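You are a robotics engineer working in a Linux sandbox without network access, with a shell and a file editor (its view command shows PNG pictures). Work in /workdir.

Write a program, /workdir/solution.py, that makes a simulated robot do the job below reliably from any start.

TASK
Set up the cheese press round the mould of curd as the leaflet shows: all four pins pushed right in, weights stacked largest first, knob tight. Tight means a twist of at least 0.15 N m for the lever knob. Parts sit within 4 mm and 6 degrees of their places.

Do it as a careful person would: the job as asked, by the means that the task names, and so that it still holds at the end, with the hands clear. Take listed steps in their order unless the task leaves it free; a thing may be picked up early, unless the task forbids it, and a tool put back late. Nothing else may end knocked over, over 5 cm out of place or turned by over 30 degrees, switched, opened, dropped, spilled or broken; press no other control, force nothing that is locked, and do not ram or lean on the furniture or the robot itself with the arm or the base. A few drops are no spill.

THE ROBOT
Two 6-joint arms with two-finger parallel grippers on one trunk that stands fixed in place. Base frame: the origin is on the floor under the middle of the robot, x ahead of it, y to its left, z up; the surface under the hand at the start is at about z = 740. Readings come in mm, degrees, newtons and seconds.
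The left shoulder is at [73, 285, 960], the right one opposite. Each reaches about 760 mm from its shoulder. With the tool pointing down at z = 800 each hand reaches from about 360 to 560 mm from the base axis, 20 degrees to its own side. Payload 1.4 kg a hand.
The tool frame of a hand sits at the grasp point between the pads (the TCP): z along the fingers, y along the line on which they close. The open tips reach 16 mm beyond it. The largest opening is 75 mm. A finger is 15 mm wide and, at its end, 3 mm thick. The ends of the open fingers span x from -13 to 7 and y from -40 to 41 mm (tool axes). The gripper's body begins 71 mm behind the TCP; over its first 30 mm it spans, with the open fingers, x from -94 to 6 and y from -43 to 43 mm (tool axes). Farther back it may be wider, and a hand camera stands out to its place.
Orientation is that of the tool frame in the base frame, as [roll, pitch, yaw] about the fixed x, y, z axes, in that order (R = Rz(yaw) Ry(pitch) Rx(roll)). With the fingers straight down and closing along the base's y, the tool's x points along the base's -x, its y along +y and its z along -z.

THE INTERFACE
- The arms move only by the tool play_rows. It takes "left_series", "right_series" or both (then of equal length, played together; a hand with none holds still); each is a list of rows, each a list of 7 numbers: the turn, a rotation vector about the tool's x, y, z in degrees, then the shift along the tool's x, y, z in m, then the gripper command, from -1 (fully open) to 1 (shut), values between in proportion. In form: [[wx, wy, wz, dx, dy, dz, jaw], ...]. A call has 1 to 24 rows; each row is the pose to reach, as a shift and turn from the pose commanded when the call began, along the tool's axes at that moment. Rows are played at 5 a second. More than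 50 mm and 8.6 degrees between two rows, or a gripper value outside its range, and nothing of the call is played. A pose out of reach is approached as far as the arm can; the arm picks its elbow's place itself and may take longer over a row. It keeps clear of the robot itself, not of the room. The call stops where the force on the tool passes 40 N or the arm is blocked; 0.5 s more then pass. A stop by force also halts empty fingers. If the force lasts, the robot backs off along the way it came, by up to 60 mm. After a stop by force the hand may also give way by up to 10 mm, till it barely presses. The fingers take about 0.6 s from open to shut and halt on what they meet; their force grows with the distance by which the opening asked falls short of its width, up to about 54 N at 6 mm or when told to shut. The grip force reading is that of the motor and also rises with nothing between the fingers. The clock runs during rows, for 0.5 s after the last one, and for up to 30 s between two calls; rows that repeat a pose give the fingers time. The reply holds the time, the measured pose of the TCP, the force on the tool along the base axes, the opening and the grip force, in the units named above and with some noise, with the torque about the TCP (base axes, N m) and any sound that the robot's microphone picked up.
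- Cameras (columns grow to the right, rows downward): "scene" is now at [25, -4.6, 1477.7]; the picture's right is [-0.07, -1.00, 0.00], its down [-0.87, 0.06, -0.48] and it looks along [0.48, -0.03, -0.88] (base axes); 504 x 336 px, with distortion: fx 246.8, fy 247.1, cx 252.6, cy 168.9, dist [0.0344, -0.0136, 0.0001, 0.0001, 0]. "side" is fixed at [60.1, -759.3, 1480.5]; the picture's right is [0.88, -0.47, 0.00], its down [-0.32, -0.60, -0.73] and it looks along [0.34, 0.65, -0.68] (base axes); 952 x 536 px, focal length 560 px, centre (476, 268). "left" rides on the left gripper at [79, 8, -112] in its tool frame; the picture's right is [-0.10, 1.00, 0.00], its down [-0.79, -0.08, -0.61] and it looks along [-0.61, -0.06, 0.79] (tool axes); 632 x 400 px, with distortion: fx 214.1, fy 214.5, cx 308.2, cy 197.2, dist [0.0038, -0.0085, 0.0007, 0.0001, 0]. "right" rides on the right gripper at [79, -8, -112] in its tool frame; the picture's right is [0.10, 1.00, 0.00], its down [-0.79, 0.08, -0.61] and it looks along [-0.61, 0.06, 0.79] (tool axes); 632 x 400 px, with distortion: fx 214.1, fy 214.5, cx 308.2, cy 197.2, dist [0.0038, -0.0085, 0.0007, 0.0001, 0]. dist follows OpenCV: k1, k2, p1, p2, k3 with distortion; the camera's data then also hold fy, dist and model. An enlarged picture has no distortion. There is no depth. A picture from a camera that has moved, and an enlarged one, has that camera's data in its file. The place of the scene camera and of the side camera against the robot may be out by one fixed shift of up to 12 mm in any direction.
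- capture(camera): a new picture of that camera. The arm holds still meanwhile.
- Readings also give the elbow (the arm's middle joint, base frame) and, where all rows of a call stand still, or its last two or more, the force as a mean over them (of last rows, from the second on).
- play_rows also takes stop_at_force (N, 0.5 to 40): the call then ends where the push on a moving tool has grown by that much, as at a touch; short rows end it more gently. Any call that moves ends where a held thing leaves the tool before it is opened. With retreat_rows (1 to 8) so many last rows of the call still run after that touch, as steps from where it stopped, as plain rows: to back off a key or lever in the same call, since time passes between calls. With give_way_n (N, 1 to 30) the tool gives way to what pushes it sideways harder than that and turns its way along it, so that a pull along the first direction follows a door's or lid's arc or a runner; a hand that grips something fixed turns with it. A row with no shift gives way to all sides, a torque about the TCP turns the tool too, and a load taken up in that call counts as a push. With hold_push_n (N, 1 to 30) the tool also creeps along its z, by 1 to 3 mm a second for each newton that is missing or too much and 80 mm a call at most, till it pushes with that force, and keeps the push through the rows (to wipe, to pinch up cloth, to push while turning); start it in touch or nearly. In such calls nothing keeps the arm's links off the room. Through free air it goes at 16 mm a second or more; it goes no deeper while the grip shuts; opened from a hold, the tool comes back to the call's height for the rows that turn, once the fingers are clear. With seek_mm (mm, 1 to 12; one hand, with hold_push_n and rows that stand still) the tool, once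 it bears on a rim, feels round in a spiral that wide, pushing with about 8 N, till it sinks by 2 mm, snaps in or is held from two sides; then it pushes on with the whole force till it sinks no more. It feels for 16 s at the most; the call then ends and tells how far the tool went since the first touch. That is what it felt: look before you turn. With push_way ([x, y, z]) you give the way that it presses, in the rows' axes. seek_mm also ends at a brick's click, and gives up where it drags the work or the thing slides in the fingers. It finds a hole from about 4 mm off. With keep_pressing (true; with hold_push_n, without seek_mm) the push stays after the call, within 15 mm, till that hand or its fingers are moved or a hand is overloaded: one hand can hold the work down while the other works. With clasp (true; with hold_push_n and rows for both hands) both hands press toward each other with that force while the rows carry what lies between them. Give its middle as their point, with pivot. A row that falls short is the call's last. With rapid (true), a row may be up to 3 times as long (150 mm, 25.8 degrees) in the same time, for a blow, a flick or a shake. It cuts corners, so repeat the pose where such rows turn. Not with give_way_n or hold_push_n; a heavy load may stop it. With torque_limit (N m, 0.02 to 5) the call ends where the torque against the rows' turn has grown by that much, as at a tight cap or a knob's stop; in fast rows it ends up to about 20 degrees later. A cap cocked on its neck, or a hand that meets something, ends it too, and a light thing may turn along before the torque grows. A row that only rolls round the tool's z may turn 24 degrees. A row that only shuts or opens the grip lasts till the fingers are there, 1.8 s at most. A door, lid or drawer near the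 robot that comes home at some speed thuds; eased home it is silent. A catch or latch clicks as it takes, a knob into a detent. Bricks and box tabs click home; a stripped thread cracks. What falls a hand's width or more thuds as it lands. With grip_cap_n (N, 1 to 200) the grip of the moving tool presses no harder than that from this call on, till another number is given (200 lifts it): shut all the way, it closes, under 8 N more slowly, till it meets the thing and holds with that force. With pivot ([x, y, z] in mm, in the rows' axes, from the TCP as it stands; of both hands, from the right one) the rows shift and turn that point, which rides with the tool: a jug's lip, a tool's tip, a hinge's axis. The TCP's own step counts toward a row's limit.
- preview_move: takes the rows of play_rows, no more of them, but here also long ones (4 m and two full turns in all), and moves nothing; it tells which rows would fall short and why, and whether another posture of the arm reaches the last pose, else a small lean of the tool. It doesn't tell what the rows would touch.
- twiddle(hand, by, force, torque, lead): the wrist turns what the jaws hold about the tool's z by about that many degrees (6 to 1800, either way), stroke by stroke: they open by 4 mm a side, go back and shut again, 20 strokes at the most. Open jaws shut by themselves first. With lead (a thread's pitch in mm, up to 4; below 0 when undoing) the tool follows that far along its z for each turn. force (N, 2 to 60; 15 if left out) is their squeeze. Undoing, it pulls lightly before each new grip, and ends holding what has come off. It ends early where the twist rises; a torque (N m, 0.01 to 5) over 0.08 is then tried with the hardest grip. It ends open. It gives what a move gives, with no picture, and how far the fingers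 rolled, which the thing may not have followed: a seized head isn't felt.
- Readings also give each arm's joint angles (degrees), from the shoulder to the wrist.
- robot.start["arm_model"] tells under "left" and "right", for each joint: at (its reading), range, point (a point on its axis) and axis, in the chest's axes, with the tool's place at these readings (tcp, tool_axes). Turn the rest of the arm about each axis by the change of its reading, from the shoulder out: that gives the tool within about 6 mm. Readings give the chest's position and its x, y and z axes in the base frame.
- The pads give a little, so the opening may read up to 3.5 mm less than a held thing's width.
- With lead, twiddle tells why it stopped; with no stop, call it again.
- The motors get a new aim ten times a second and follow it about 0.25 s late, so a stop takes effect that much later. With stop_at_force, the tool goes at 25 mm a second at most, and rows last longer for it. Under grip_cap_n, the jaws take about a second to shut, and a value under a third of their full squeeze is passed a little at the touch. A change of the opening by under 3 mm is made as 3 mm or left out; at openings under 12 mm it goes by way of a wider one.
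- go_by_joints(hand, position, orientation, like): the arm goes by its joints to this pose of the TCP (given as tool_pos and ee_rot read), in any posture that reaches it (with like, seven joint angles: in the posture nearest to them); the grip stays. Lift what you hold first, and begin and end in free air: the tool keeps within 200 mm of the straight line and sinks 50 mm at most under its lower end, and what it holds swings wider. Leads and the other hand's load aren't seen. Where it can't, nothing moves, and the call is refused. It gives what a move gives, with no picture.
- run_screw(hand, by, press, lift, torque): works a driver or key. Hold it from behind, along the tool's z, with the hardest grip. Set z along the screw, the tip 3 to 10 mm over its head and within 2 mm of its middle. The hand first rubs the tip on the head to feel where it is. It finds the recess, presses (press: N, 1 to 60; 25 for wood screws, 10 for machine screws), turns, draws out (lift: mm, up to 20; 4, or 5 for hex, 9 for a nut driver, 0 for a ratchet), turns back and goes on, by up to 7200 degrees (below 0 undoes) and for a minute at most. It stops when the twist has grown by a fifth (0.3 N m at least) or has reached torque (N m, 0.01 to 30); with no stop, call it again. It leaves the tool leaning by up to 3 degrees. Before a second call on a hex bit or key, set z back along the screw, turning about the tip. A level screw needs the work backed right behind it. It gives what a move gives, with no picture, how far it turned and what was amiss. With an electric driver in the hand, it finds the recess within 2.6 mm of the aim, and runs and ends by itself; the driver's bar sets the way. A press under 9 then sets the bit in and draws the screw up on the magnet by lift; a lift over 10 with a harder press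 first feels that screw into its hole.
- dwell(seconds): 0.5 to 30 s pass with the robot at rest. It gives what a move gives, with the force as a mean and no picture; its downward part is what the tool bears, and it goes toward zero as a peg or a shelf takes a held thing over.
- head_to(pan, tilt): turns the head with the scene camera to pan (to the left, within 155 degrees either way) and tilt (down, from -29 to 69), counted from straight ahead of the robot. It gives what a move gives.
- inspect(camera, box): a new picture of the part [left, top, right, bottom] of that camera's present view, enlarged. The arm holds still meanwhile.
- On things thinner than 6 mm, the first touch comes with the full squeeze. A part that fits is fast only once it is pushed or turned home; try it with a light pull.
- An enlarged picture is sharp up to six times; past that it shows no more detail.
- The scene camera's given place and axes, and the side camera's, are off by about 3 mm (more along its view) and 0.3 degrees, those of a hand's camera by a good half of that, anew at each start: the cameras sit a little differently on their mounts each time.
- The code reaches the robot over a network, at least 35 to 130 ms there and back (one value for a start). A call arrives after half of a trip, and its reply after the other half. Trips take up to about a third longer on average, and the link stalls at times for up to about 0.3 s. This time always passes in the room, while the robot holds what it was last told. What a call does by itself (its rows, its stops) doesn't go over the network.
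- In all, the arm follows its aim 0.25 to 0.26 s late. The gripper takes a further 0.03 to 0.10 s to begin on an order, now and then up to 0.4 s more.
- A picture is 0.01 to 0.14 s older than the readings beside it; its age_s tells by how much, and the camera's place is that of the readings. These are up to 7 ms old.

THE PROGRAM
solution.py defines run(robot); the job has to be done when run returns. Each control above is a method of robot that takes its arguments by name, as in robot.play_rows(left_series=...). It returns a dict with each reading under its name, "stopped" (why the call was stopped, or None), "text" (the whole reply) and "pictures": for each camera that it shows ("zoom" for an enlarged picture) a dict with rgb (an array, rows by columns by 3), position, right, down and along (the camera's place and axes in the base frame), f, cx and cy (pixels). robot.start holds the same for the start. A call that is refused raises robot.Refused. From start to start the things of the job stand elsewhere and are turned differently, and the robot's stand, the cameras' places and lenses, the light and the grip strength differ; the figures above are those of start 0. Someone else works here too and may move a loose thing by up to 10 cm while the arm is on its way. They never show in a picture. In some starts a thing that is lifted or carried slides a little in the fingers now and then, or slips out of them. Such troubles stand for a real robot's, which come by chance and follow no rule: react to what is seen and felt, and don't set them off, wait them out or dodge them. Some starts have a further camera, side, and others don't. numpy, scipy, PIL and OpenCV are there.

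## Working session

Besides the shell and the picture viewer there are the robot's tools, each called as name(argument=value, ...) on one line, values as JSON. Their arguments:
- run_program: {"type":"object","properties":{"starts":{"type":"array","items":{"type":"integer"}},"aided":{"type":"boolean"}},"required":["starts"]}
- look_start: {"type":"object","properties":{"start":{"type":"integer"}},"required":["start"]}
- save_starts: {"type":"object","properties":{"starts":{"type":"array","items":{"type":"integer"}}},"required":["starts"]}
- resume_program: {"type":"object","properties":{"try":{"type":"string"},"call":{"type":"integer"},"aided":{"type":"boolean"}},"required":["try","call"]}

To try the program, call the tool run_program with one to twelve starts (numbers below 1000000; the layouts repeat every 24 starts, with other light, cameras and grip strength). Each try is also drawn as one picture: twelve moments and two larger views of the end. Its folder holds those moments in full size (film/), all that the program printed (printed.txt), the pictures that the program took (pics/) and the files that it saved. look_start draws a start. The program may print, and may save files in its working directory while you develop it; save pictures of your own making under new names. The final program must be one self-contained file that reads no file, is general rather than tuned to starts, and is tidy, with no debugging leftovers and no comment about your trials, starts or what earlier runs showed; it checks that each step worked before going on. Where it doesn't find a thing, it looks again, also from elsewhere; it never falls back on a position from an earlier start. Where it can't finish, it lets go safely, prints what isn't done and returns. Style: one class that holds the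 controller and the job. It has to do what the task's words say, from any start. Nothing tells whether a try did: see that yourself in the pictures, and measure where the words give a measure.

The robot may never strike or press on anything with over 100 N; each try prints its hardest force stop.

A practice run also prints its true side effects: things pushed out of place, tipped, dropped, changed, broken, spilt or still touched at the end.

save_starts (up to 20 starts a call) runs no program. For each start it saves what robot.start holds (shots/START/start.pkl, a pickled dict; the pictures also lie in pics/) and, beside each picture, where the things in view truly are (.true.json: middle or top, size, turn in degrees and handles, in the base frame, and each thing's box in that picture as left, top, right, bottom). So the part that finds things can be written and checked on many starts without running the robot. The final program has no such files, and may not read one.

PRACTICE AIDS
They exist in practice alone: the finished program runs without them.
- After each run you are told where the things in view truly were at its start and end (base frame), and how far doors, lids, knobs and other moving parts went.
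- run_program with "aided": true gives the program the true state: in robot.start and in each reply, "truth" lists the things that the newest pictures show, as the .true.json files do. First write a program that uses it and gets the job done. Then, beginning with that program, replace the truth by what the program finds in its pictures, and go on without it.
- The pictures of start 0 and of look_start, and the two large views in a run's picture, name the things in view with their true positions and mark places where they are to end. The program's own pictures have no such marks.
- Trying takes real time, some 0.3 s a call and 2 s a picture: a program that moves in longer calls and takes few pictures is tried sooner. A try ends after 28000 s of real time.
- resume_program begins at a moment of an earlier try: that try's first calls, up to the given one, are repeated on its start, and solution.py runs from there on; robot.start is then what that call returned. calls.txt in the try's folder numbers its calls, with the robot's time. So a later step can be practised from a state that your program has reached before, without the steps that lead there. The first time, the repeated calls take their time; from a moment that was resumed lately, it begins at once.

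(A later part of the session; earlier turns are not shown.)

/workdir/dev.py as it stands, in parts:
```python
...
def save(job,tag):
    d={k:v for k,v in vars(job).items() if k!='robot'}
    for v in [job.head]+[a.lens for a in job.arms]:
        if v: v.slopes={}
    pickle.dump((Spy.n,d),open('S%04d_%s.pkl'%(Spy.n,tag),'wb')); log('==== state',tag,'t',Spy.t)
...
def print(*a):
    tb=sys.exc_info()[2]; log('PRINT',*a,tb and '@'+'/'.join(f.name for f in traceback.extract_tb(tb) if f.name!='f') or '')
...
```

```bash
cd /workdir && cat fake.py all.sh; cat > t74.py <<'E'
# end offsets in frame axes from pasted truth
import numpy as np
R={179:[(461,-5,-111),(473,24),(473,24),(474,24),(472,24),(473,24),(469,15),(498,104),(438,-54),(507,102),(447,-59),(419,-116),(419,-117),(418,-117)],
180:[(458,-14,-80),(454,15),(453,16),(454,17),(454,16),(454,17),(455,7),(434,97),(463,-70),(444,100),(474,-68),(479,-132),(479,-133),(478,-133)],
181:[(460,-16,-81),(455,14),(454,15),(455,16),(455,14),(456,15),(456,5),(437,98),(465,-70),(446,99),(475,-70),(479,-134),(479,-135),(478,-135)],
182:[(449,-2,-110),(460,28),(461,27),(462,28),(461,26),(462,27),(457,18),(485,108),(427,-53),(494,104),(436,-57),(408,-114),(409,-115),(408,-116)],
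184:[(512,-119,-120),(529,-93),(529,-92),(530,-92),(528,-93),(529,-93),(523,-101),(564,-18),(480,-165),(575,-22),(490,-171),(452,-222),(452,-224),(452,-224)],
185:[(503,269,-119),(518,296),(519,296),(520,297),(518,296),(519,296),(513,288),(556,371),(472,223),(564,367),(481,219),(444,165),(443,164),(443,165)],
186:[(510,-124,-119),(523,-97),(525,-97),(526,-97),(525,-98),(526,-97),(521,-106),(561,-22),(479,-170),(571,-27),(488,-176),(452,-229),(451,-230),(451,-230)],
187:[(473,-89,-119),(489,-61),(489,-61),(490,-61),(489,-63),(490,-62),(484,-71),(526,14),(442,-134),(535,9),(452,-139),(416,-194),(416,-195),(415,-195)],
188:[(482,335,-119),(499,361),(498,362),(499,362),(498,361),(499,362),(493,354),(534,437),(450,289),(544,432),(460,284),(423,231),(423,230),(423,230)],
189:[(460,-58,-120),(477,-31),(477,-31),(478,-31),(476,-32),(477,-31),(471,-40),(514,44),(430,-103),(523,39),(437,-109),(401,-162),(399,-162),(400,-163)],
191:[(444,281,-122),(461,308),(461,308),(462,308),(460,307),(461,307),(455,300),(501,382),(411,236),(509,377),(420,231),(381,180),(380,180),(380,179)]}
want=[(-30,0)]*5+[(-21.2,0),(-115,-3.5),(55,-3.5),(-115,6.5),(55,6.5),(120,0),(120,0),(120,0)]
print('pan mould foll bar plun lever | pins | black yellow knob')
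for s,r in R.items():
    x,y,a=r[0]; a=np.radians(a); M=np.array([[np.cos(a),np.sin(a)],[-np.sin(a),np.cos(a)]])
    print(s,np.round([np.linalg.norm(M@(np.array(p)-(x,y))-w) for p,w in zip(r[1:],want)],1))
E
python t74.py
```

```text
"""offline kinematic stand-in: python fake.py layout|state.pkl ..."""
import sys,time,traceback
from lib import *
for _f in ('g_control','h_job'): pass
exec(open('src/g_control.py').read()+open('src/h_job.py').read())
st=pickle.load(open('shots/0/start.pkl','rb'))
def mixed_world(seed,flip):
    rng=np.random.default_rng(seed); W=[true_world(k) for k in range(24)]
    while True:
        k=rng.integers(24); parts,fx=true_world(k); fr=parts['frame']; o=fr.pose[:3,3]+(*rng.uniform(-15,15,2),0); y=bearing(fr.pose[:,0])
        y=-90+rng.normal()*6+180*flip; fr.pose=upright(o,y); done=[fr]; ok=True
        for n in ['bar','lever','pin0','pan','mould','follower','plunger','black','red','green','yellow','knob']:
            for _ in range(60):
                p2,f2=W[rng.integers(24)]; d=o-p2['frame'].pose[:3,3]+(*rng.uniform(-10,10,2),0)
                grp=[(parts['pin%d'%i],p2['pin%d'%i]) for i in range(4)]+[(fx[1],f2[1])] if n=='pin0' else [(parts[n],p2[n])]
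                for a,b in grp: a.pose=shifted(b.pose,d)
                pts=np.vstack([part_spheres(a.form,a.pose)[:,:3] for a,b in grp])
                if gaps_between(done,pts[None],0.,40.)[0]>22 and pts[:,0].min()>200 and grp[0][0].pose[0,3]<(700 if n in WEIGHTS else 720): break
            else: ok=False; break
            done+=[a for a,b in grp]
        if ok: return parts,fx
class Fake(CheesePress):
    def __init__(s,arg):
        s.out=[]; s.rows=0; s.rack=[]
        if arg.endswith('.pkl'):
            vars(s).update(pickle.load(open(arg,'rb'))[1])
            for t in [*s.parts.values(),*s.fixtures]: t.form=SHAPES.get(t.kind,t.form); t.mishaps=0; t.lost=t.askew=False; t.refuted=[]
            s.table=getattr(s.table,'lines',s.table)
        else:
            s.parts,s.fixtures=true_world(int(arg)) if arg[0] not in 'rf' else mixed_world(int(arg[1:]),arg[0]=='f'); fr=s.parts['frame'].pose[:3,3]
            s.fixtures.append(Record(kind='leaflet',form=SHAPES['leaflet'],pose=upright(fr+(225,0,0))))
            x0=s.parts['lever'].pose[0,3]-40; y=fr[1]+30
            s.table=ConvexHull(np.array([(x0,y-700),(898,y-700),(898,y+620),(x0,y+620)])).equations
            s.arms=[make_arm(h,st['arm_model'][h],np.array(st['chest position'])) for h in('left','right')]
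            for arm in s.arms:
                arm.motor=arm.link=angles_for(arm,aim((60,arm.side*560,980),arm.side*90,10))
                arm.opening,arm.jaw,arm.held,arm.centre=75.,-1.,None,np.zeros(3)
        for arm in s.arms:
            vars(arm).setdefault('read',Record(base=arm.base,links=arm.links,tip=arm.tip)); amend(arm,-arm.faults.mean+np.r_[np.zeros(15),float(os.environ.get('BX',0)),np.zeros(5)])
        b=float(os.environ.get('BERTH',0)); s.fixtures[0].pose=pose((b,0,b))
        if not arg.endswith('.pkl'):
            for k,p in enumerate(sorted([s.parts['pin%d'%k].pose for k in range(4)],key=lambda p:p[0,3])): s.parts['pin%d'%k].pose=p
    def drive(s,arm,path,*a,**k):
        if not np.isfinite(path).all(): raise Trouble('cant reach')
        lw=leeway(arm,path).min()
        if lw<2: s.out.append('[LIMIT %.0f %s]'%(lw,sys._getframe(2).f_code.co_name))
        arm.motor=arm.link=path[-1].copy(); s.rows+=len(path)+4
        if arm.jaw<1: arm.opening=(1-arm.jaw)*37.5
        if arm.held: arm.held.pose=s.tool(arm)@arm.in_hand
        return dict(stopped=None)
    def plunge(s,arm,shift): s.drive(arm,line(arm,s.tool(arm),shifted(s.tool(arm),shift),1.6))
    def look(s,arm,*a,**k):
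        for t in s.things: t.support=1; t.seen=100
        return [],[]
    def grip(s,part,plan):
        s.out.append('%s:%s%d/%.1f'%(part.name[:4],plan.arm.name[0].upper(),round(tilt_of(part.pose@plan.grasp)),plan.cost)); s.w=plan.width
        return super().grip(part,plan)
    def set_jaws(s,arm,o,*a,**k):
        super().set_jaws(arm,o,*a,**k)
        if o==0: arm.opening=s.w
    def lay(s,arm,goal,*a):
        s.out.append('>(%d,%d,%d)'%(*goal[:2,3],bearing(goal[:,0]))); return super().lay(arm,goal,*a)
    def find(s,part,*a):
        lean=angle_between(part.pose[:3,2],Z); s.out.append('lean%d'%lean)
        part.pose=upright((*part.pose[:2,3],740),bearing(part.pose[:,0]))@lying(part.kind,0 if lean<60 else 80)
    def haul(s,frame,plan):
        r=super().haul(frame,plan); s.out.append('>(%d,%d,%d)'%(*frame.pose[:2,3],bearing(frame.pose[:,0]))); return r
def main(arg):
    t0=time.time(); j=Fake(arg)
    try:
        if not j.parts['frame'].mounted: j.place_frame(j.parts['frame'])
        for n in ORDER:
            if not j.parts[n].mounted: j.mount(j.parts[n])
        s=best_stroke(j.arms,j.parts['knob'],j.others(j.parts['knob'])); j.out.append('stroke %s%d/%d'%(s.arm.name[0],len(s.tools),tilt_of(s.tools[0])) if s else 'NOSTROKE')
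    except Trouble as t:
        j.out.append('FAIL %s @%s'%(t,'/'.join(f.name for f in traceback.extract_tb(t.__traceback__)[1:])))
        tb=t.__traceback__
        while tb.tb_next: tb=tb.tb_next
        j.loc=tb.tb_frame.f_locals
    print(arg.split('/')[-2] if '/' in arg else arg,' '.join(j.out),'| %.0fs cpu, %.0fs sim'%(time.time()-t0,j.rows/5),flush=True)
    return j
if __name__=='__main__':
    for a in sys.argv[1:]: main(a)
#!/bin/bash
export OMP_NUM_THREADS=1; cd /workdir
a=${@:-$(seq 0 23)}
echo $a | tr ' ' '\n' | xargs -P2 -n1 python fake.py 2>&1 | sed -E 's/(pan|moul|foll|bar|pin.|plun|leve|blac|red|gree|yell|knob):[LR]-?[0-9]+\/[0-2]\.[0-9] ([^>])/\2/g;s/(pan|moul|foll|bar|pin.|plun|leve|blac|red|gree|yell|knob):[LR]-?[0-9]+\/[0-2]\.[0-9] ([^>])/\2/g' | sort -n
pan mould foll bar plun lever | pins | black yellow knob
179 [1.6 1.6 2.5 1.  1.6 0.5 1.  1.1 2.3 0.5 1.4 1.  0. ]
180 [1.3 0.5 1.9 1.3 1.9 0.7 1.7 1.7 0.6 1.  0.2 0.8 1.2]
181 [0.5 1.9 2.4 0.5 1.5 0.7 1.8 0.9 2.5 0.7 0.6 0.5 0.9]
182 [2.  1.9 3.3 1.7 2.9 0.8 0.7 0.5 0.5 1.1 0.8 1.1 1.2]
184 [2.  2.2 3.2 1.  2.  0.5 2.5 1.5 0.7 1.1 0.9 1.1 1.1]
185 [0.9 1.6 3.  0.9 1.6 0.5 0.4 1.3 0.7 1.6 1.3 1.8 2.1]
186 [1.7 0.9 1.6 0.5 1.6 0.9 1.7 1.3 0.6 1.3 0.2 1.3 1.3]
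187 [2.3 2.3 3.  1.5 2.6 0.9 0.8 1.9 0.8 1.3 1.2 1.6 1.1]
188 [2.5 1.6 2.6 1.5 2.6 0.9 0.7 2.3 0.7 1.1 1.3 0.8 0.8]
189 [2.2 2.2 3.2 1.  2.2 0.5 0.8 1.  0.7 1.1 1.  1.  1.1]
191 [1.9 1.9 2.6 0.6 1.2 1.  1.9 0.9 2.4 0.4 1.  0.9 0.5]
```

```bash
cd /workdir && ls runs/051_start186/pics | grep png | tr '\n' ' ' | tail -c 900; echo; ls runs/051_start188/pics | grep png | tr '\n' ' ' | head -c 900; echo; tail -230 runs/051_start186/calls.txt | awk '{printf "%s:%s ", $1, substr($4,1,4)}'
```

```text
 552_right.png 553_zoom.png 563_right.png 564_zoom.png 567_right.png 570_right.png 575_right.png 578_right.png 582_right.png 583_zoom.png 594_right.png 595_zoom.png 600_right.png 603_right.png 609_right.png 613_right.png 617_right.png 618_zoom.png 628_right.png 629_zoom.png 632_right.png 635_right.png 640_right.png 643_right.png 647_right.png 648_zoom.png 658_right.png 659_zoom.png 662_right.png 666_right.png 672_right.png 676_right.png 679_right.png 680_zoom.png 690_right.png 691_zoom.png 695_right.png 696_zoom.png 704_right.png 705_zoom.png 722_right.png 723_zoom.png 743_right.png 744_zoom.png 765_right.png 766_zoom.png 787_right.png 788_zoom.png 809_right.png 810_zoom.png 818_right.png 819_zoom.png 835_right.png 836_zoom.png 845_right.png 846_zoom.png 853_right.png 854_zoom.png 862_right.png 863_zoom.png 879_right.png 880_zoom.png 897_right.png 898_zoom.png 906_right.png 907_zoom.png 
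000_left.png 000_right.png 000_scene.png 000_side.png 005_scene.png 006_zoom.png 007_zoom.png 008_zoom.png 013_left.png 017_left.png 023_left.png 027_left.png 039_left.png 043_left.png 052_left.png 059_left.png 070_left.png 076_left.png 090_left.png 093_left.png 098_left.png 110_left.png 113_left.png 119_left.png 124_left.png 127_left.png 128_zoom.png 139_left.png 142_left.png 145_left.png 151_left.png 154_left.png 158_left.png 159_zoom.png 169_left.png 173_left.png 176_left.png 184_left.png 189_left.png 192_left.png 193_zoom.png 204_left.png 207_left.png 211_left.png 216_left.png 219_left.png 223_left.png 224_zoom.png 225_zoom.png 226_zoom.png 240_left.png 243_left.png 247_left.png 253_left.png 257_left.png 266_left.png 269_left.png 274_left.png 279_left.png 282_left.png 283_zoom.png 299_left.png 300_zoom.png 304_left.png 307_left.png 313_left.png 316_left.png 324_left.png 328_left.png 
621:dwel 622:capt 623:play 624:dwel 625:capt 626:insp 627:play 628:play 629:play 630:play 631:play 632:play 633:play 634:dwel 635:capt 636:insp 637:play 638:dwel 639:dwel 640:capt 641:insp 642:play 643:play 644:play 645:play 646:play 647:dwel 648:dwel 649:capt 650:insp 651:play 652:play 653:play 654:play 655:play 656:play 657:play 658:play 659:play 660:play 661:play 662:play 663:play 664:dwel 665:dwel 666:capt 667:insp 668:play 669:play 670:play 671:play 672:play 673:play 674:play 675:play 676:play 677:play 678:play 679:play 680:play 681:play 682:play 683:play 684:play 685:dwel 686:dwel 687:capt 688:insp 689:play 690:play 691:play 692:play 693:play 694:play 695:play 696:play 697:play 698:play 699:play 700:play 701:play 702:play 703:play 704:play 705:play 706:dwel 707:dwel 708:capt 709:insp 710:play 711:play 712:play 713:play 714:play 715:play 716:play 717:play 718:play 719:play 720:play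 721:play 722:play 723:play 724:play 725:play 726:play 727:dwel 728:dwel 729:capt 730:insp 731:play 732:play 733:play 734:play 735:play 736:play 737:play 738:play 739:play 740:play 741:play 742:play 743:play 744:play 745:play 746:play 747:play 748:dwel 749:dwel 750:capt 751:insp 752:play 753:play 754:play 755:play 756:play 757:dwel 758:dwel 759:capt 760:insp 761:play 762:play 763:play 764:play 765:play 766:play 767:play 768:play 769:play 770:play 771:play 772:play 773:play 774:dwel 775:dwel 776:capt 777:insp 778:play 779:play 780:play 781:play 782:play 783:dwel 784:dwel 785:capt 786:insp 787:play 788:play 789:play 790:play 791:play 792:dwel 793:capt 794:insp 795:play 796:play 797:play 798:play 799:play 800:dwel 801:dwel 802:capt 803:insp 804:play 805:play 806:play 807:play 808:play 809:play 810:play 811:play 812:play 813:play 814:play 815:play 816:play 817:dwel 818:dwel 819:capt 820:insp 821:play 822:play 823:play 824:play 825:play 826:play 827:play 828:play 829:play 830:play 831:play 832:play 833:play 834:dwel 835:dwel 836:capt 837:insp 838:play 839:play 840:play 841:play 842:play 843:dwel 844:dwel 845:capt 846:insp 847:play 848:play 849:play 850:play 
```

```bash
cd /workdir && python - <<'E'
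from PIL import Image
d='runs/051_start186/pics/'
fs=['788_zoom','810_zoom','819_zoom','836_zoom','846_zoom','854_zoom','863_zoom','880_zoom','898_zoom','907_zoom','835_right','906_right']
W=Image.new('RGB',(474*4,900))
for k,f in enumerate(fs): W.paste(Image.open(d+f+'.png').convert('RGB').resize((474,300)),(474*(k%4),300*(k//4)))
W.save('/tmp/v.png')
E
sed -n '748,850p' runs/051_start186/calls.txt | awk '{printf "%s:%s:%s ", $1,$2, substr($4,1,4)}'
```

```text
748:1395.7:dwel 749:1396.7:dwel 750:1396.8:capt 751:1396.9:insp 752:1399.1:play 753:1400.8:play 754:1402.1:play 755:1403.8:play 756:1405.2:play 757:1406.3:dwel 758:1407.4:dwel 759:1407.5:capt 760:1407.6:insp 761:1409.8:play 762:1411.6:play 763:1416.1:play 764:1417.9:play 765:1421.9:play 766:1423.7:play 767:1428.6:play 768:1430.4:play 769:1434.1:play 770:1435.9:play 771:1441.2:play 772:1443.0:play 773:1447.2:play 774:1448.3:dwel 775:1449.3:dwel 776:1449.4:capt 777:1449.5:insp 778:1451.7:play 779:1453.5:play 780:1454.9:play 781:1456.7:play 782:1458.1:play 783:1459.2:dwel 784:1460.3:dwel 785:1460.3:capt 786:1460.4:insp 787:1463.0:play 788:1465.0:play 789:1466.8:play 790:1469.0:play 791:1470.7:play 792:1471.8:dwel 793:1471.9:capt 794:1471.9:insp 795:1474.6:play 796:1476.3:play 797:1477.7:play 798:1479.5:play 799:1480.7:play 800:1481.8:dwel 801:1482.8:dwel 802:1482.9:capt 803:1483.0:insp 804:1485.3:play 805:1487.1:play 806:1493.2:play 807:1494.9:play 808:1499.3:play 809:1501.1:play 810:1505.9:play 811:1507.7:play 812:1511.9:play 813:1513.7:play 814:1514.7:play 815:1516.5:play 816:1517.9:play 817:1519.0:dwel 818:1520.1:dwel 819:1520.1:capt 820:1520.2:insp 821:1522.4:play 822:1524.2:play 823:1528.6:play 824:1530.4:play 825:1534.6:play 826:1536.4:play 827:1541.3:play 828:1543.2:play 829:1547.5:play 830:1549.3:play 831:1551.0:play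 832:1552.8:play 833:1554.2:play 834:1555.3:dwel 835:1556.4:dwel 836:1556.4:capt 837:1556.5:insp 838:1559.2:play 839:1561.0:play 840:1562.7:play 841:1564.5:play 842:1566.1:play 843:1567.2:dwel 844:1568.2:dwel 845:1568.3:capt 846:1568.4:insp 847:1571.0:play 848:1573.0:play 849:1578.4:play 850:1580.6:play 
```

View /tmp/v.png

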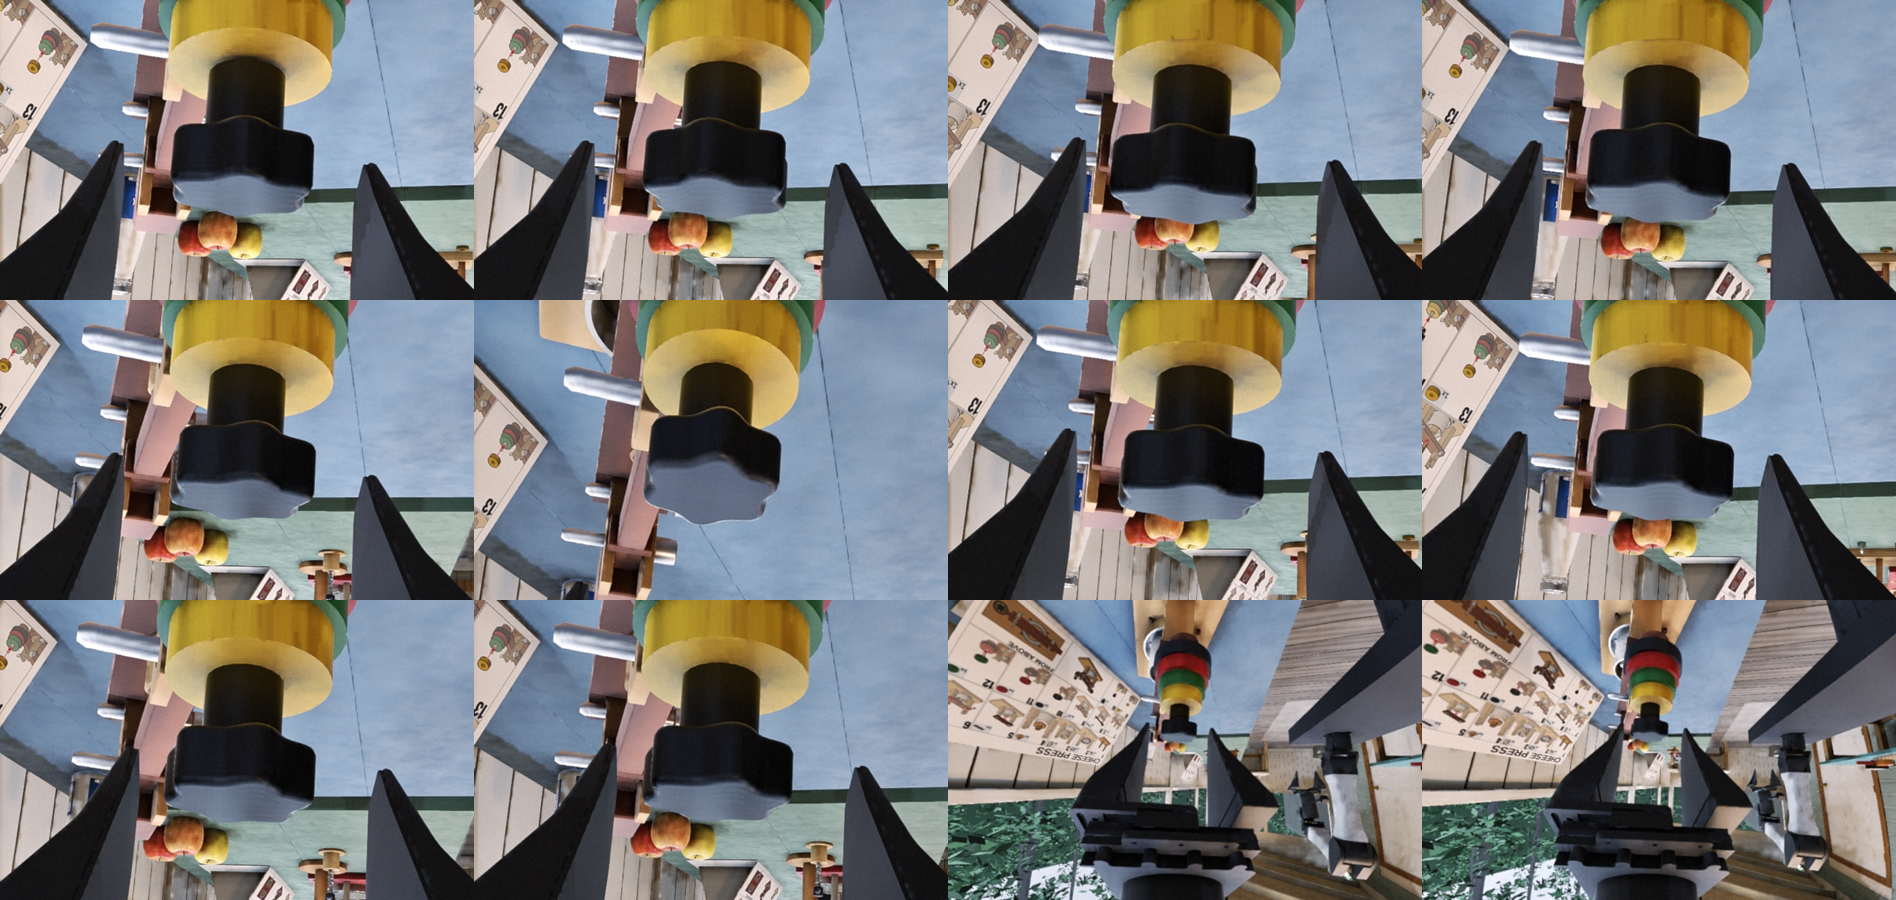

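```bash
cd /workdir && cat t72.py; for d in runs/049_start* runs/050_start*; do echo -n "${d:5}: "; sed -n '/state tighten/,$p' $d/log.txt | grep -E "knob gap|STOPPED|Mishap" | sed -E -e 's/^\[([0-9]+) [0-9]+\] knob gap /\1g/' -e 's/^\[([0-9]+) [0-9]+\] STOPPED stopped in row ([0-9]+).*(torque|force).*/T\2/' | cut -c1-40 | tr '\n' ' '; echo; done
```

```text
import pickle,sys,numpy as np
np.set_printoptions(precision=2,suppress=True,linewidth=200)
f=open('runs/%s/joints.pkl'%sys.argv[1],'rb')
while 1:
    try: d=pickle.load(f)
    except EOFError: break
    if 'n' in d and d['n']>=int(sys.argv[2]):
        if abs(d['cmds'][-1]-d['m0']).max()>30 and d['op']<45: print(d['n'],'op %.1f'%d['op'],'M',np.array(d['M']),'F',np.array(d['F']),'moved',(d['m1']-d['m0']).round(0),'lag',(d['cmds'][-1]-d['m1']).round(1))
049_start155: 660g5.8 681g5.1 T15 702g3.7 723g2.1 744g0.7 T17 764g-0.4 T4 785g-0.7 T14 794g-0.6 
049_start156: 618g5.6 639g5.0 660g3.6 681g2.2 702g0.8 723g-0.7 T4 740g-0.8 T3 749g-0.9 
049_start157: 695g6.0 716g5.0 737g3.5 758g1.9 779g0.2 T11 796g-0.6 T4 805g-0.4 
049_start158: 757g6.2 778g5.2 T18 795g5.7 804g3.7 825g2.4 846g0.3 867g-0.9 [870 3422] STOPPED stopped in row 17 (ri [878 3465] STOPPED stopped in row 17 (ri 888g-1.5 T4 896g-1.9 T4 905g-1.9 
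049_start159: 
049_start160: 572g6.0 593g4.9 614g3.5 635g2.3 T12 648g1.5 661g0.6 T15 682g-0.7 T4 698g-1.5 T4 707g-0.5 
049_start161: 630g5.8 651g5.1 672g3.4 693g2.1 714g-0.3 T6 735g-0.6 T7 744g-0.8 [746 3110] STOPPED None ['left hand out  [747 3111] PRINT Mishap: the left arm fe 
049_start162: 768g5.6 789g4.8 810g3.2 831g1.6 852g-0.1 T16 865g-0.6 T4 878g-0.7 T14 895g-0.7 903g-0.7 [906 3595] STOPPED stopped in row 19 (ri T3 916g-0.4 929g-0.7 T6 942g-0.5 T6 951g-0.6 
049_start163: 695g6.0 716g5.0 737g3.5 758g1.8 778g0.1 [789 3165] STOPPED stopped in row 19 (ri T5 799g-1.5 T4 808g-0.1 
049_start165: 616g6.2 637g5.4 657g4.0 678g1.9 699g0.9 T9 720g-1.1 T3 729g-0.4 
049_start166: 750g5.1 771g4.6 792g3.1 813g1.5 833g-0.0 T14 850g-1.1 T4 859g-0.9 
049_start167: 705g6.3 726g5.1 747g3.9 768g1.4 789g0.8 T16 810g-0.7 T3 819g-0.5 
050_start168: 567g5.6 T15 588g5.3 609g4.0 630g2.9 651g1.8 672g-0.2 T9 693g-0.5 T4 706g-1.6 T15 719g-0.6 T4 728g-0.6 
050_start169: 649g6.2 670g5.2 691g3.7 712g2.2 733g0.5 T10 750g-0.3 T3 759g-0.1 
050_start170: 716g6.0 T16 725g5.2 742g4.0 763g3.4 784g1.9 805g0.9 T17 826g-0.7 T4 847g-0.1 [850 3112] STOPPED stopped in row 18 (ri 868g-0.1 T6 885g-0.5 T4 893g-0.6 
050_start171: 623g5.5 644g4.9 T16 665g3.9 686g2.5 707g0.5 T11 728g-0.1 T14 741g-1.2 T4 749g-0.3 
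050_start172: 637g5.7 658g5.0 679g4.2 700g1.9 721g0.3 742g-0.4 T6 755g-0.5 T4 764g-0.6 
050_start173: 640g6.2 661g5.3 682g3.9 703g1.8 724g0.9 745g-0.5 T4 753g-0.4 T4 761g-0.3 
050_start174: 692g6.2 713g5.0 734g3.4 754g1.9 775g0.3 796g-0.5 T5 813g-0.4 T5 822g-0.5 
050_start175: 647g5.5 668g5.0 689g3.4 710g1.8 731g0.3 T8 748g-0.3 T3 756g-0.6 [759 2835] STOPPED None ['left hand out  [760 2836] PRINT Mishap: the left arm fe 
050_start176: 654g6.6 675g5.7 696g4.4 T4 717g3.1 738g1.8 759g0.3 T3 776g-0.3 785g-0.3 T4 802g-0.2 811g-0.3 T3 819g-0.3 T4 828g-0.2 
050_start177: 636g6.0 T17 645g6.4 662g5.1 683g3.5 704g2.0 725g0.4 746g-0.4 [749 2749] STOPPED stopped in row 19 (ri T5 767g-0.7 T4 776g-0.5 
050_start178: 645g6.5 666g5.8 687g4.4 708g3.0 729g1.5 750g-0.0 T5 763g-0.3 T6 772g-0.3 
050_start183: 721g5.9 742g5.3 763g3.6 784g2.0 805g0.4 T11 822g-0.1 T4 831g-0.3 
```

```bash
cd /workdir && for r in "050_start176 755" "050_start169 730" "049_start162 850"; do echo $r; python t72.py $r | cut -c1-170; done; grep -h "STOPPED stopped in row 1[789] (ri" runs/049_start158/log.txt runs/050_start177/log.txt | cut -c1-200
```

```text
050_start176 755
762 op 32.5 M [-0.11  0.1   0.09] F [-8.9  0.3 -0.8] moved [ 17.  -3.   5.  -5. -70. 107.] lag [ 0.7  2.5 -3.7  3.4 -0.3  5.1]
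766 op 30.2 M [-0.04  0.    0.61] F [-10.1  -0.7   0.1] moved [ 18.  -2.   4.  -4. -68. 105.] lag [ 0.4  2.6 -3.9  3.5 -1.6  7.2]
770 op 33.0 M [-0.09 -0.03 -0.4 ] F [-4.4  5.8  0.4] moved [ 1. -3.  5. -6. -2.  6.] lag [ 17.4   2.4  -3.3   3.5 -68.  107.6]
779 op 30.5 M [-0.07  0.1   0.29] F [-8.8  0.6 -0.2] moved [ 17.  -4.   7.  -6. -70. 105.] lag [ 0.9  4.3 -6.5  5.4 -1.6  7. ]
788 op 31.9 M [-0.09  0.04  0.37] F [-9.8  0.5 -0.1] moved [ 18.  -3.   6.  -7. -70. 106.] lag [ 1.   4.2 -6.2  5.3 -2.   7.1]
792 op 32.2 M [-0.06  0.07  0.4 ] F [-7.7  0.   0.1] moved [ 17.  -3.   6.  -7. -69. 105.] lag [ 1.   3.8 -6.3  5.4 -2.2  7.8]
796 op 31.1 M [ 0.01 -0.07 -0.28] F [-5.7  6.8  0.2] moved [ 1. -5.  8. -9. -3.  7.] lag [ 17.5   5.   -6.9   6.  -68.6 106.1]
805 op 32.2 M [-0.03  0.07  0.3 ] F [-9.2 -0.2  0.5] moved [ 17.  -2.   4.  -5. -69. 105.] lag [ 0.7  2.4 -3.1  3.5 -0.7  5.6]
814 op 30.8 M [-0.08  0.05 -0.18] F [-4.5  6.   1. ] moved [ 0. -2.  3. -4. -2.  4.] lag [ 17.2   2.1  -3.    3.6 -68.6 106.8]
822 op 31.4 M [-0.07  0.02 -0.16] F [-5.1  6.5 -0.1] moved [ 1. -4.  7. -8. -4.  7.] lag [ 17.3   3.4  -4.3   5.2 -67.4 104.6]
050_start169 730
736 op 29.9 M [0.03 0.17 0.13] F [-2.  -5.3 -0.4] moved [ 25.   0.  -1.   0. -75. 135.] lag [ 0.5  1.  -1.3  1.  -1.4  1.1]
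740 op 29.8 M [0.09 0.15 0.17] F [-3.1 -4.9 -0.1] moved [ 25.  -0.  -0.  -0. -75. 135.] lag [ 0.4  1.4 -1.5  1.7 -1.9  1.6]
744 op 30.3 M [ 0.11  0.   -0.23] F [-1.3  0.8 -0.7] moved [ 13. -17.  20. -29. -38.  66.] lag [ 12.5  18.6 -22.4  30.9 -38.5  70.2]
753 op 30.9 M [-0.09 -0.04 -0.14] F [-4.   0.2  0.4] moved [ 1. -2.  3. -4. -2.  5.] lag [ 24.6   2.7  -3.4   3.5 -75.6 134.7]
049_start162 850
855 op 30.0 M [ 0.09 -0.03  0.08] F [-5.8 -5.3  0.6] moved [ 22.  -0.   0.  -0. -75. 132.] lag [ 0.6  1.2 -1.9  1.3 -0.7  1.4]
859 op 29.6 M [ 0.03  0.04 -0.28] F [5.2 2.8 4.8] moved [ 21.  -7.   9. -13. -70. 114.] lag [ 2.1  8.  -9.5 13.4 -5.5 19.8]
868 op 29.2 M [0.03 0.07 0.31] F [-2.9 -7.1 -4. ] moved [ 22.  -2.   2.  -5. -78. 132.] lag [ 1.1  2.1 -3.4  3.6  1.   4.8]
872 op 30.4 M [ 0.05  0.02 -0.17] F [-5.9  1.9  0.4] moved [  2. -10.  13. -16.  -7.  19.] lag [ 21.2   9.4 -12.5  14.3 -70.9 117.5]
881 op 32.2 M [-0.1   0.11  0.28] F [-5.7 -4.5 -0.5] moved [ 23.  -3.   4.  -4. -77. 130.] lag [ 0.2  2.3 -2.9  2.6 -0.4  5.2]
885 op 32.2 M [-0.06  0.04  0.26] F [-6.6 -4.7 -0.5] moved [ 22.  -2.   4.  -5. -75. 131.] lag [ 0.4  2.4 -2.9  2.5 -1.3  5.7]
889 op 30.8 M [ 0.11  0.06 -0.15] F [5.4 1.7 3.8] moved [ 17. -14.  19. -29. -55.  89.] lag [  6.6  14.5 -19.4  27.1 -21.9  47.7]
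898 op 32.6 M [-0.11  0.08  0.24] F [-6.1 -4.8  0.3] moved [ 23.  -3.   4.  -6. -77. 130.] lag [ 0.4  3.2 -4.2  3.9  0.   6.9]
906 op 0.0 M [-0.04  0.05 -0.02] F [ 0.2 -0.9 -0.6] moved [ 22.  -3.   4.  -6. -81. 132.] lag [ 1.   3.5 -3.8  3.4  3.8  4.8]
910 op 31.6 M [-0.01 -0.11  0.  ] F [-0.5  0.1  0.5] moved [ 0.  0. -0.  0. -0. -0.] lag [ 22.9   1.5  -3.3   2.6 -76.7 129.7]
919 op 24.4 M [-0.03  0.05  0.2 ] F [-3.8 -7.  -3.3] moved [ 22.   0.  -0.  -1. -78. 131.] lag [ 1.2  0.9 -0.9  1.6  2.3  1.4]
923 op 22.0 M [-0.02  0.03  0.05] F [-2.5 -5.8 -0.8] moved [ 22.   1.  -2.  -0. -78. 131.] lag [ 1.1  1.  -0.8  2.   2.3  0.8]
932 op 29.2 M [ 0.08 -0.05  0.28] F [-4.8 -7.5 -4.2] moved [ 22.   1.  -1.  -0. -78. 132.] lag [ 1.1  0.7 -0.8  1.2  1.8  1.2]
936 op 30.8 M [ 0.09  0.02 -0.05] F [-5.2  1.2 -0.6] moved [  3. -13.  17. -22. -12.  31.] lag [ 19.6  14.1 -18.   22.5 -63.8 102.6]
945 op 30.0 M [ 0.03 -0.07 -0.17] F [-5.8  1.  -0.2] moved [  3. -13.  18. -24. -10.  34.] lag [ 20.6  12.3 -15.   18.4 -66.8 109.3]
[789 2999] STOPPED stopped in row 18 (right hand): the torque grew by the amount asked; the commanded pose is now the measured one ["right joints allow a turn about the tool's z of: [60.0, -180.0]", '
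[870 3422] STOPPED stopped in row 17 (right hand): the held thing left the tool; the commanded pose is now the measured one ["right joints allow a turn about the tool's z of: [50.0, -190.0]", 'stops s
[878 3465] STOPPED stopped in row 17 (right hand): the held thing left the tool; the commanded pose is now the measured one ["right joints allow a turn about the tool's z of: [50.0, -190.0]", 'stops s
[639 2042] STOPPED stopped in row 17 (right hand): the torque grew by the amount asked; the commanded pose is now the measured one ["right joints allow a turn about the tool's z of: [70.0, -170.0]", '
[749 2749] STOPPED stopped in row 19 (right hand): the held thing left the tool; the commanded pose is now the measured one ["right joints allow a turn about the tool's z of: [50.0, -190.0]", 'stopped
```

```bash
cd /workdir && grep -h -B3 -A3 "fell short" runs/050_start175/log.txt runs/049_start161/log.txt | cut -c1-330; grep -h "Mishap" runs/04[689]_start*/log.txt runs/050_start*/log.txt | sed -e 's/^\[[0-9 ]*\] PRINT Mishap: //' | grep -v "slipped out" | sed -E 's/the (pin|black|red|green|yellow|knob|bar|lever|pan|mould|follower|plunger) is not where/X is not where/' | sort | uniq -c | sort -rn | cut -c1-170
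```

```text
[756 2827] look l hand [0.1 0.  0.3] [0.1 0.1 0.1] focus [-1.2 -0.5 -0.6] [ 0.  -0.1  8.4] TRUE [(array([120.6,  -0.8, 260. ]), 1)] est [119.6  -0.3 261.4] fram:337/0.65 knob:348/0.58
[756 2827] knob gap -0.6
[759 2835] STOPPED None ['left hand out of reach, approached as far as the arm can: row 2 (row 2: joint 4 at its end (1 is at the shoulder); short by 22.0 mm and 3.0 degrees)', "left joints allow a turn about the tool's z of: [220.0, -20.0]"]
[760 2836] PRINT Mishap: the left arm fell short. @persist/stand_clear/park/travel/drive/play/play
[765 2849] travel left [ 60. 560. 980.] miss [ 4.4 -0.4 -5.2] m 0.00
[765 2849] PRINT The cheese press is set up. 
[765 2849] RSS 275 cpu 107 t 1432.7
--
[744 3107] look l hand [-2.2  1.6  1.1] [0.1 0.2 0.8] focus [-0.4 -0.1 -0.8] [ 0.9 -1.2 -5.5] TRUE [(array([120.9,   0.5, 260. ]), 1)] est [119.2  -0.3 261.2] fram:401/0.65 knob:349/0.47
[744 3107] knob gap -0.8
[746 3110] STOPPED None ['left hand out of reach, approached as far as the arm can: row 6 (row 6: joint 4 at its end (1 is at the shoulder); short by 5.0 mm and 0.0 degrees)', "left joints allow a turn about the tool's z of: [10.0, -40.0]", 'stops so far: 1']
[747 3111] PRINT Mishap: the left arm fell short. @persist/stand_clear/free_hands/withdraw/back_off/slide/drive/play/play
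[750 3119] travel left [ 60. 560. 980.] miss [-1.4 -2.3  2.2] m 0.00
[750 3119] PRINT The cheese press is set up. 
[750 3119] RSS 273 cpu 122 t 1454.7
     13 X is not where it was. @persist/mount/take/grip/doubt
      8 the frame can't be brought within reach. @persist/place_frame
      5 no hand can take the pin to its place. @persist/mount/carry_plan/doubt
      4 the left arm fell short. @persist/free_hands/set_jaws/rest/drive/play/play
      4 X is not where it was. @persist/place_frame/<genexpr>/move_aside/take/grip/doubt
      3 the pin did not come between the pads. @persist/mount/take/grip
      2 the left arm was stopped in row 7 (left hand): the arm was blocked (hand on something outside); the commanded pose is now the measured one. @persist/free_hands/wi
      2 the left arm was stopped in row 12 (left hand): the arm was blocked; the commanded pose is now the measured one. @persist/place_frame/haul/drive
      2 the left arm fell short. @persist/tighten/back_off/slide/drive/play/play
      2 the left arm fell short. @persist/stand_clear/park/travel/drive/play/play
      2 X is not where it was. @persist/mount/carry_plan/take/grip/doubt
      1 the right arm was stopped in row 9 (right hand): the arm was blocked; the commanded pose is now the measured one. @persist/place_frame/haul/drive
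      1 the right arm was stopped in row 12 (right hand): the arm was blocked; the commanded pose is now the measured one. @persist/place_frame/haul/drive
      1 the right arm fell short. @persist/mount/carry_plan/take/grip/approach/run_up/drive/play/play
      1 the pin is not seen in the hand. @persist/mount/take/check_hold
      1 the pan did not come between the pads. @persist/mount/take/grip
      1 the mould is not right in its place. @persist/mount
      1 the lever did not come between the pads. @persist/mount/take/grip
      1 the left arm was stopped in row 6 (left hand): the arm was blocked (hand on something outside); the commanded pose is now the measured one. @persist/stand_clear/p
      1 the left arm was stopped in row 6 (left hand): the arm was blocked (forearm on something outside); the commanded pose is now the measured one. @persist/free_hands
      1 the left arm was stopped in row 5 (left hand): the arm was blocked (forearm on something outside); the commanded pose is now the measured one. @persist/free_hands
      1 the left arm was stopped in row 4 (left hand): the arm was blocked (forearm on something outside); the commanded pose is now the measured one. @persist/free_hands
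      1 the left arm was stopped in row 2 (left hand): the force on the tool passed its limit at 40 N (the readings are from after the stop); the commanded pose is now th
      1 the left arm was stopped in row 18 (left hand): the arm was blocked; the commanded pose is now the measured one. @persist/mount/take/grip/travel/drive
      1 the left arm was stopped in row 11 (left hand): the force on the tool passed its limit at 44 N (the readings are from after the stop); the commanded pose is now t
      1 the left arm was stopped in row 11 (left hand): the arm was blocked; the commanded pose is now the measured one. @persist/place_frame/haul/drive
      1 the left arm fell short. @persist/stand_clear/free_hands/withdraw/back_off/slide/drive/play/play
      1 the left arm fell short. @persist/free_hands/withdraw/back_off/slide/drive/play/play
      1 the knob did not come between the pads. @persist/mount/take/grip
```

```bash
cd /workdir && grep -n "\.kind}\|{name}\|pin[0-9]\|pin{\|startswith\|name\[3" src/*.py | cut -c1-170; grep -ln "pin%d\|pin0" *.py | tr '\n' ' '
```

```text
src/e_plan.py:365:    if name.startswith("pin"):
src/e_plan.py:366:        x, z = HOLES[int(name[3:])]
src/g_control.py:5:ORDER = ("pan", "mould", "follower", "bar", "pin0", "pin1", "plunger", "lever", "pin2", "pin3", *WEIGHTS, "knob")
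src/g_control.py:75:                raise Trouble(f"the {part.kind} slipped out of the fingers")
src/h_job.py:51:            self.add_part(f"pin{index}", "pin", place)
src/h_job.py:107:            raise Trouble(f"the {part.kind} is nowhere to be seen")
src/h_job.py:145:                self.doubt(part, f"the {part.kind} is not where it was")
src/h_job.py:152:            raise Trouble(f"the {part.kind} did not come between the pads")
src/h_job.py:161:            raise Trouble(f"the {arm.held.kind} is not seen in the hand")
src/h_job.py:216:            self.doubt(part, f"the {part.kind} can't be stood up")
src/h_job.py:359:        raise Trouble(f"the {part.kind} does not go in")
src/h_job.py:371:            self.doubt(part, f"no hand can take the {part.kind} to its place")
src/h_job.py:419:            raise Trouble(f"the {part.kind} is not right in its place")
src/h_job.py:479:        raise Trouble(f"there is no room to lay the {part.kind} down")
src/h_job.py:516:                **{f"fitting the {name}": (self.mount, name) for name in ORDER},
d4.py d8.py e1.py fake.py lib.py solution.py t11.py t69.py 
```

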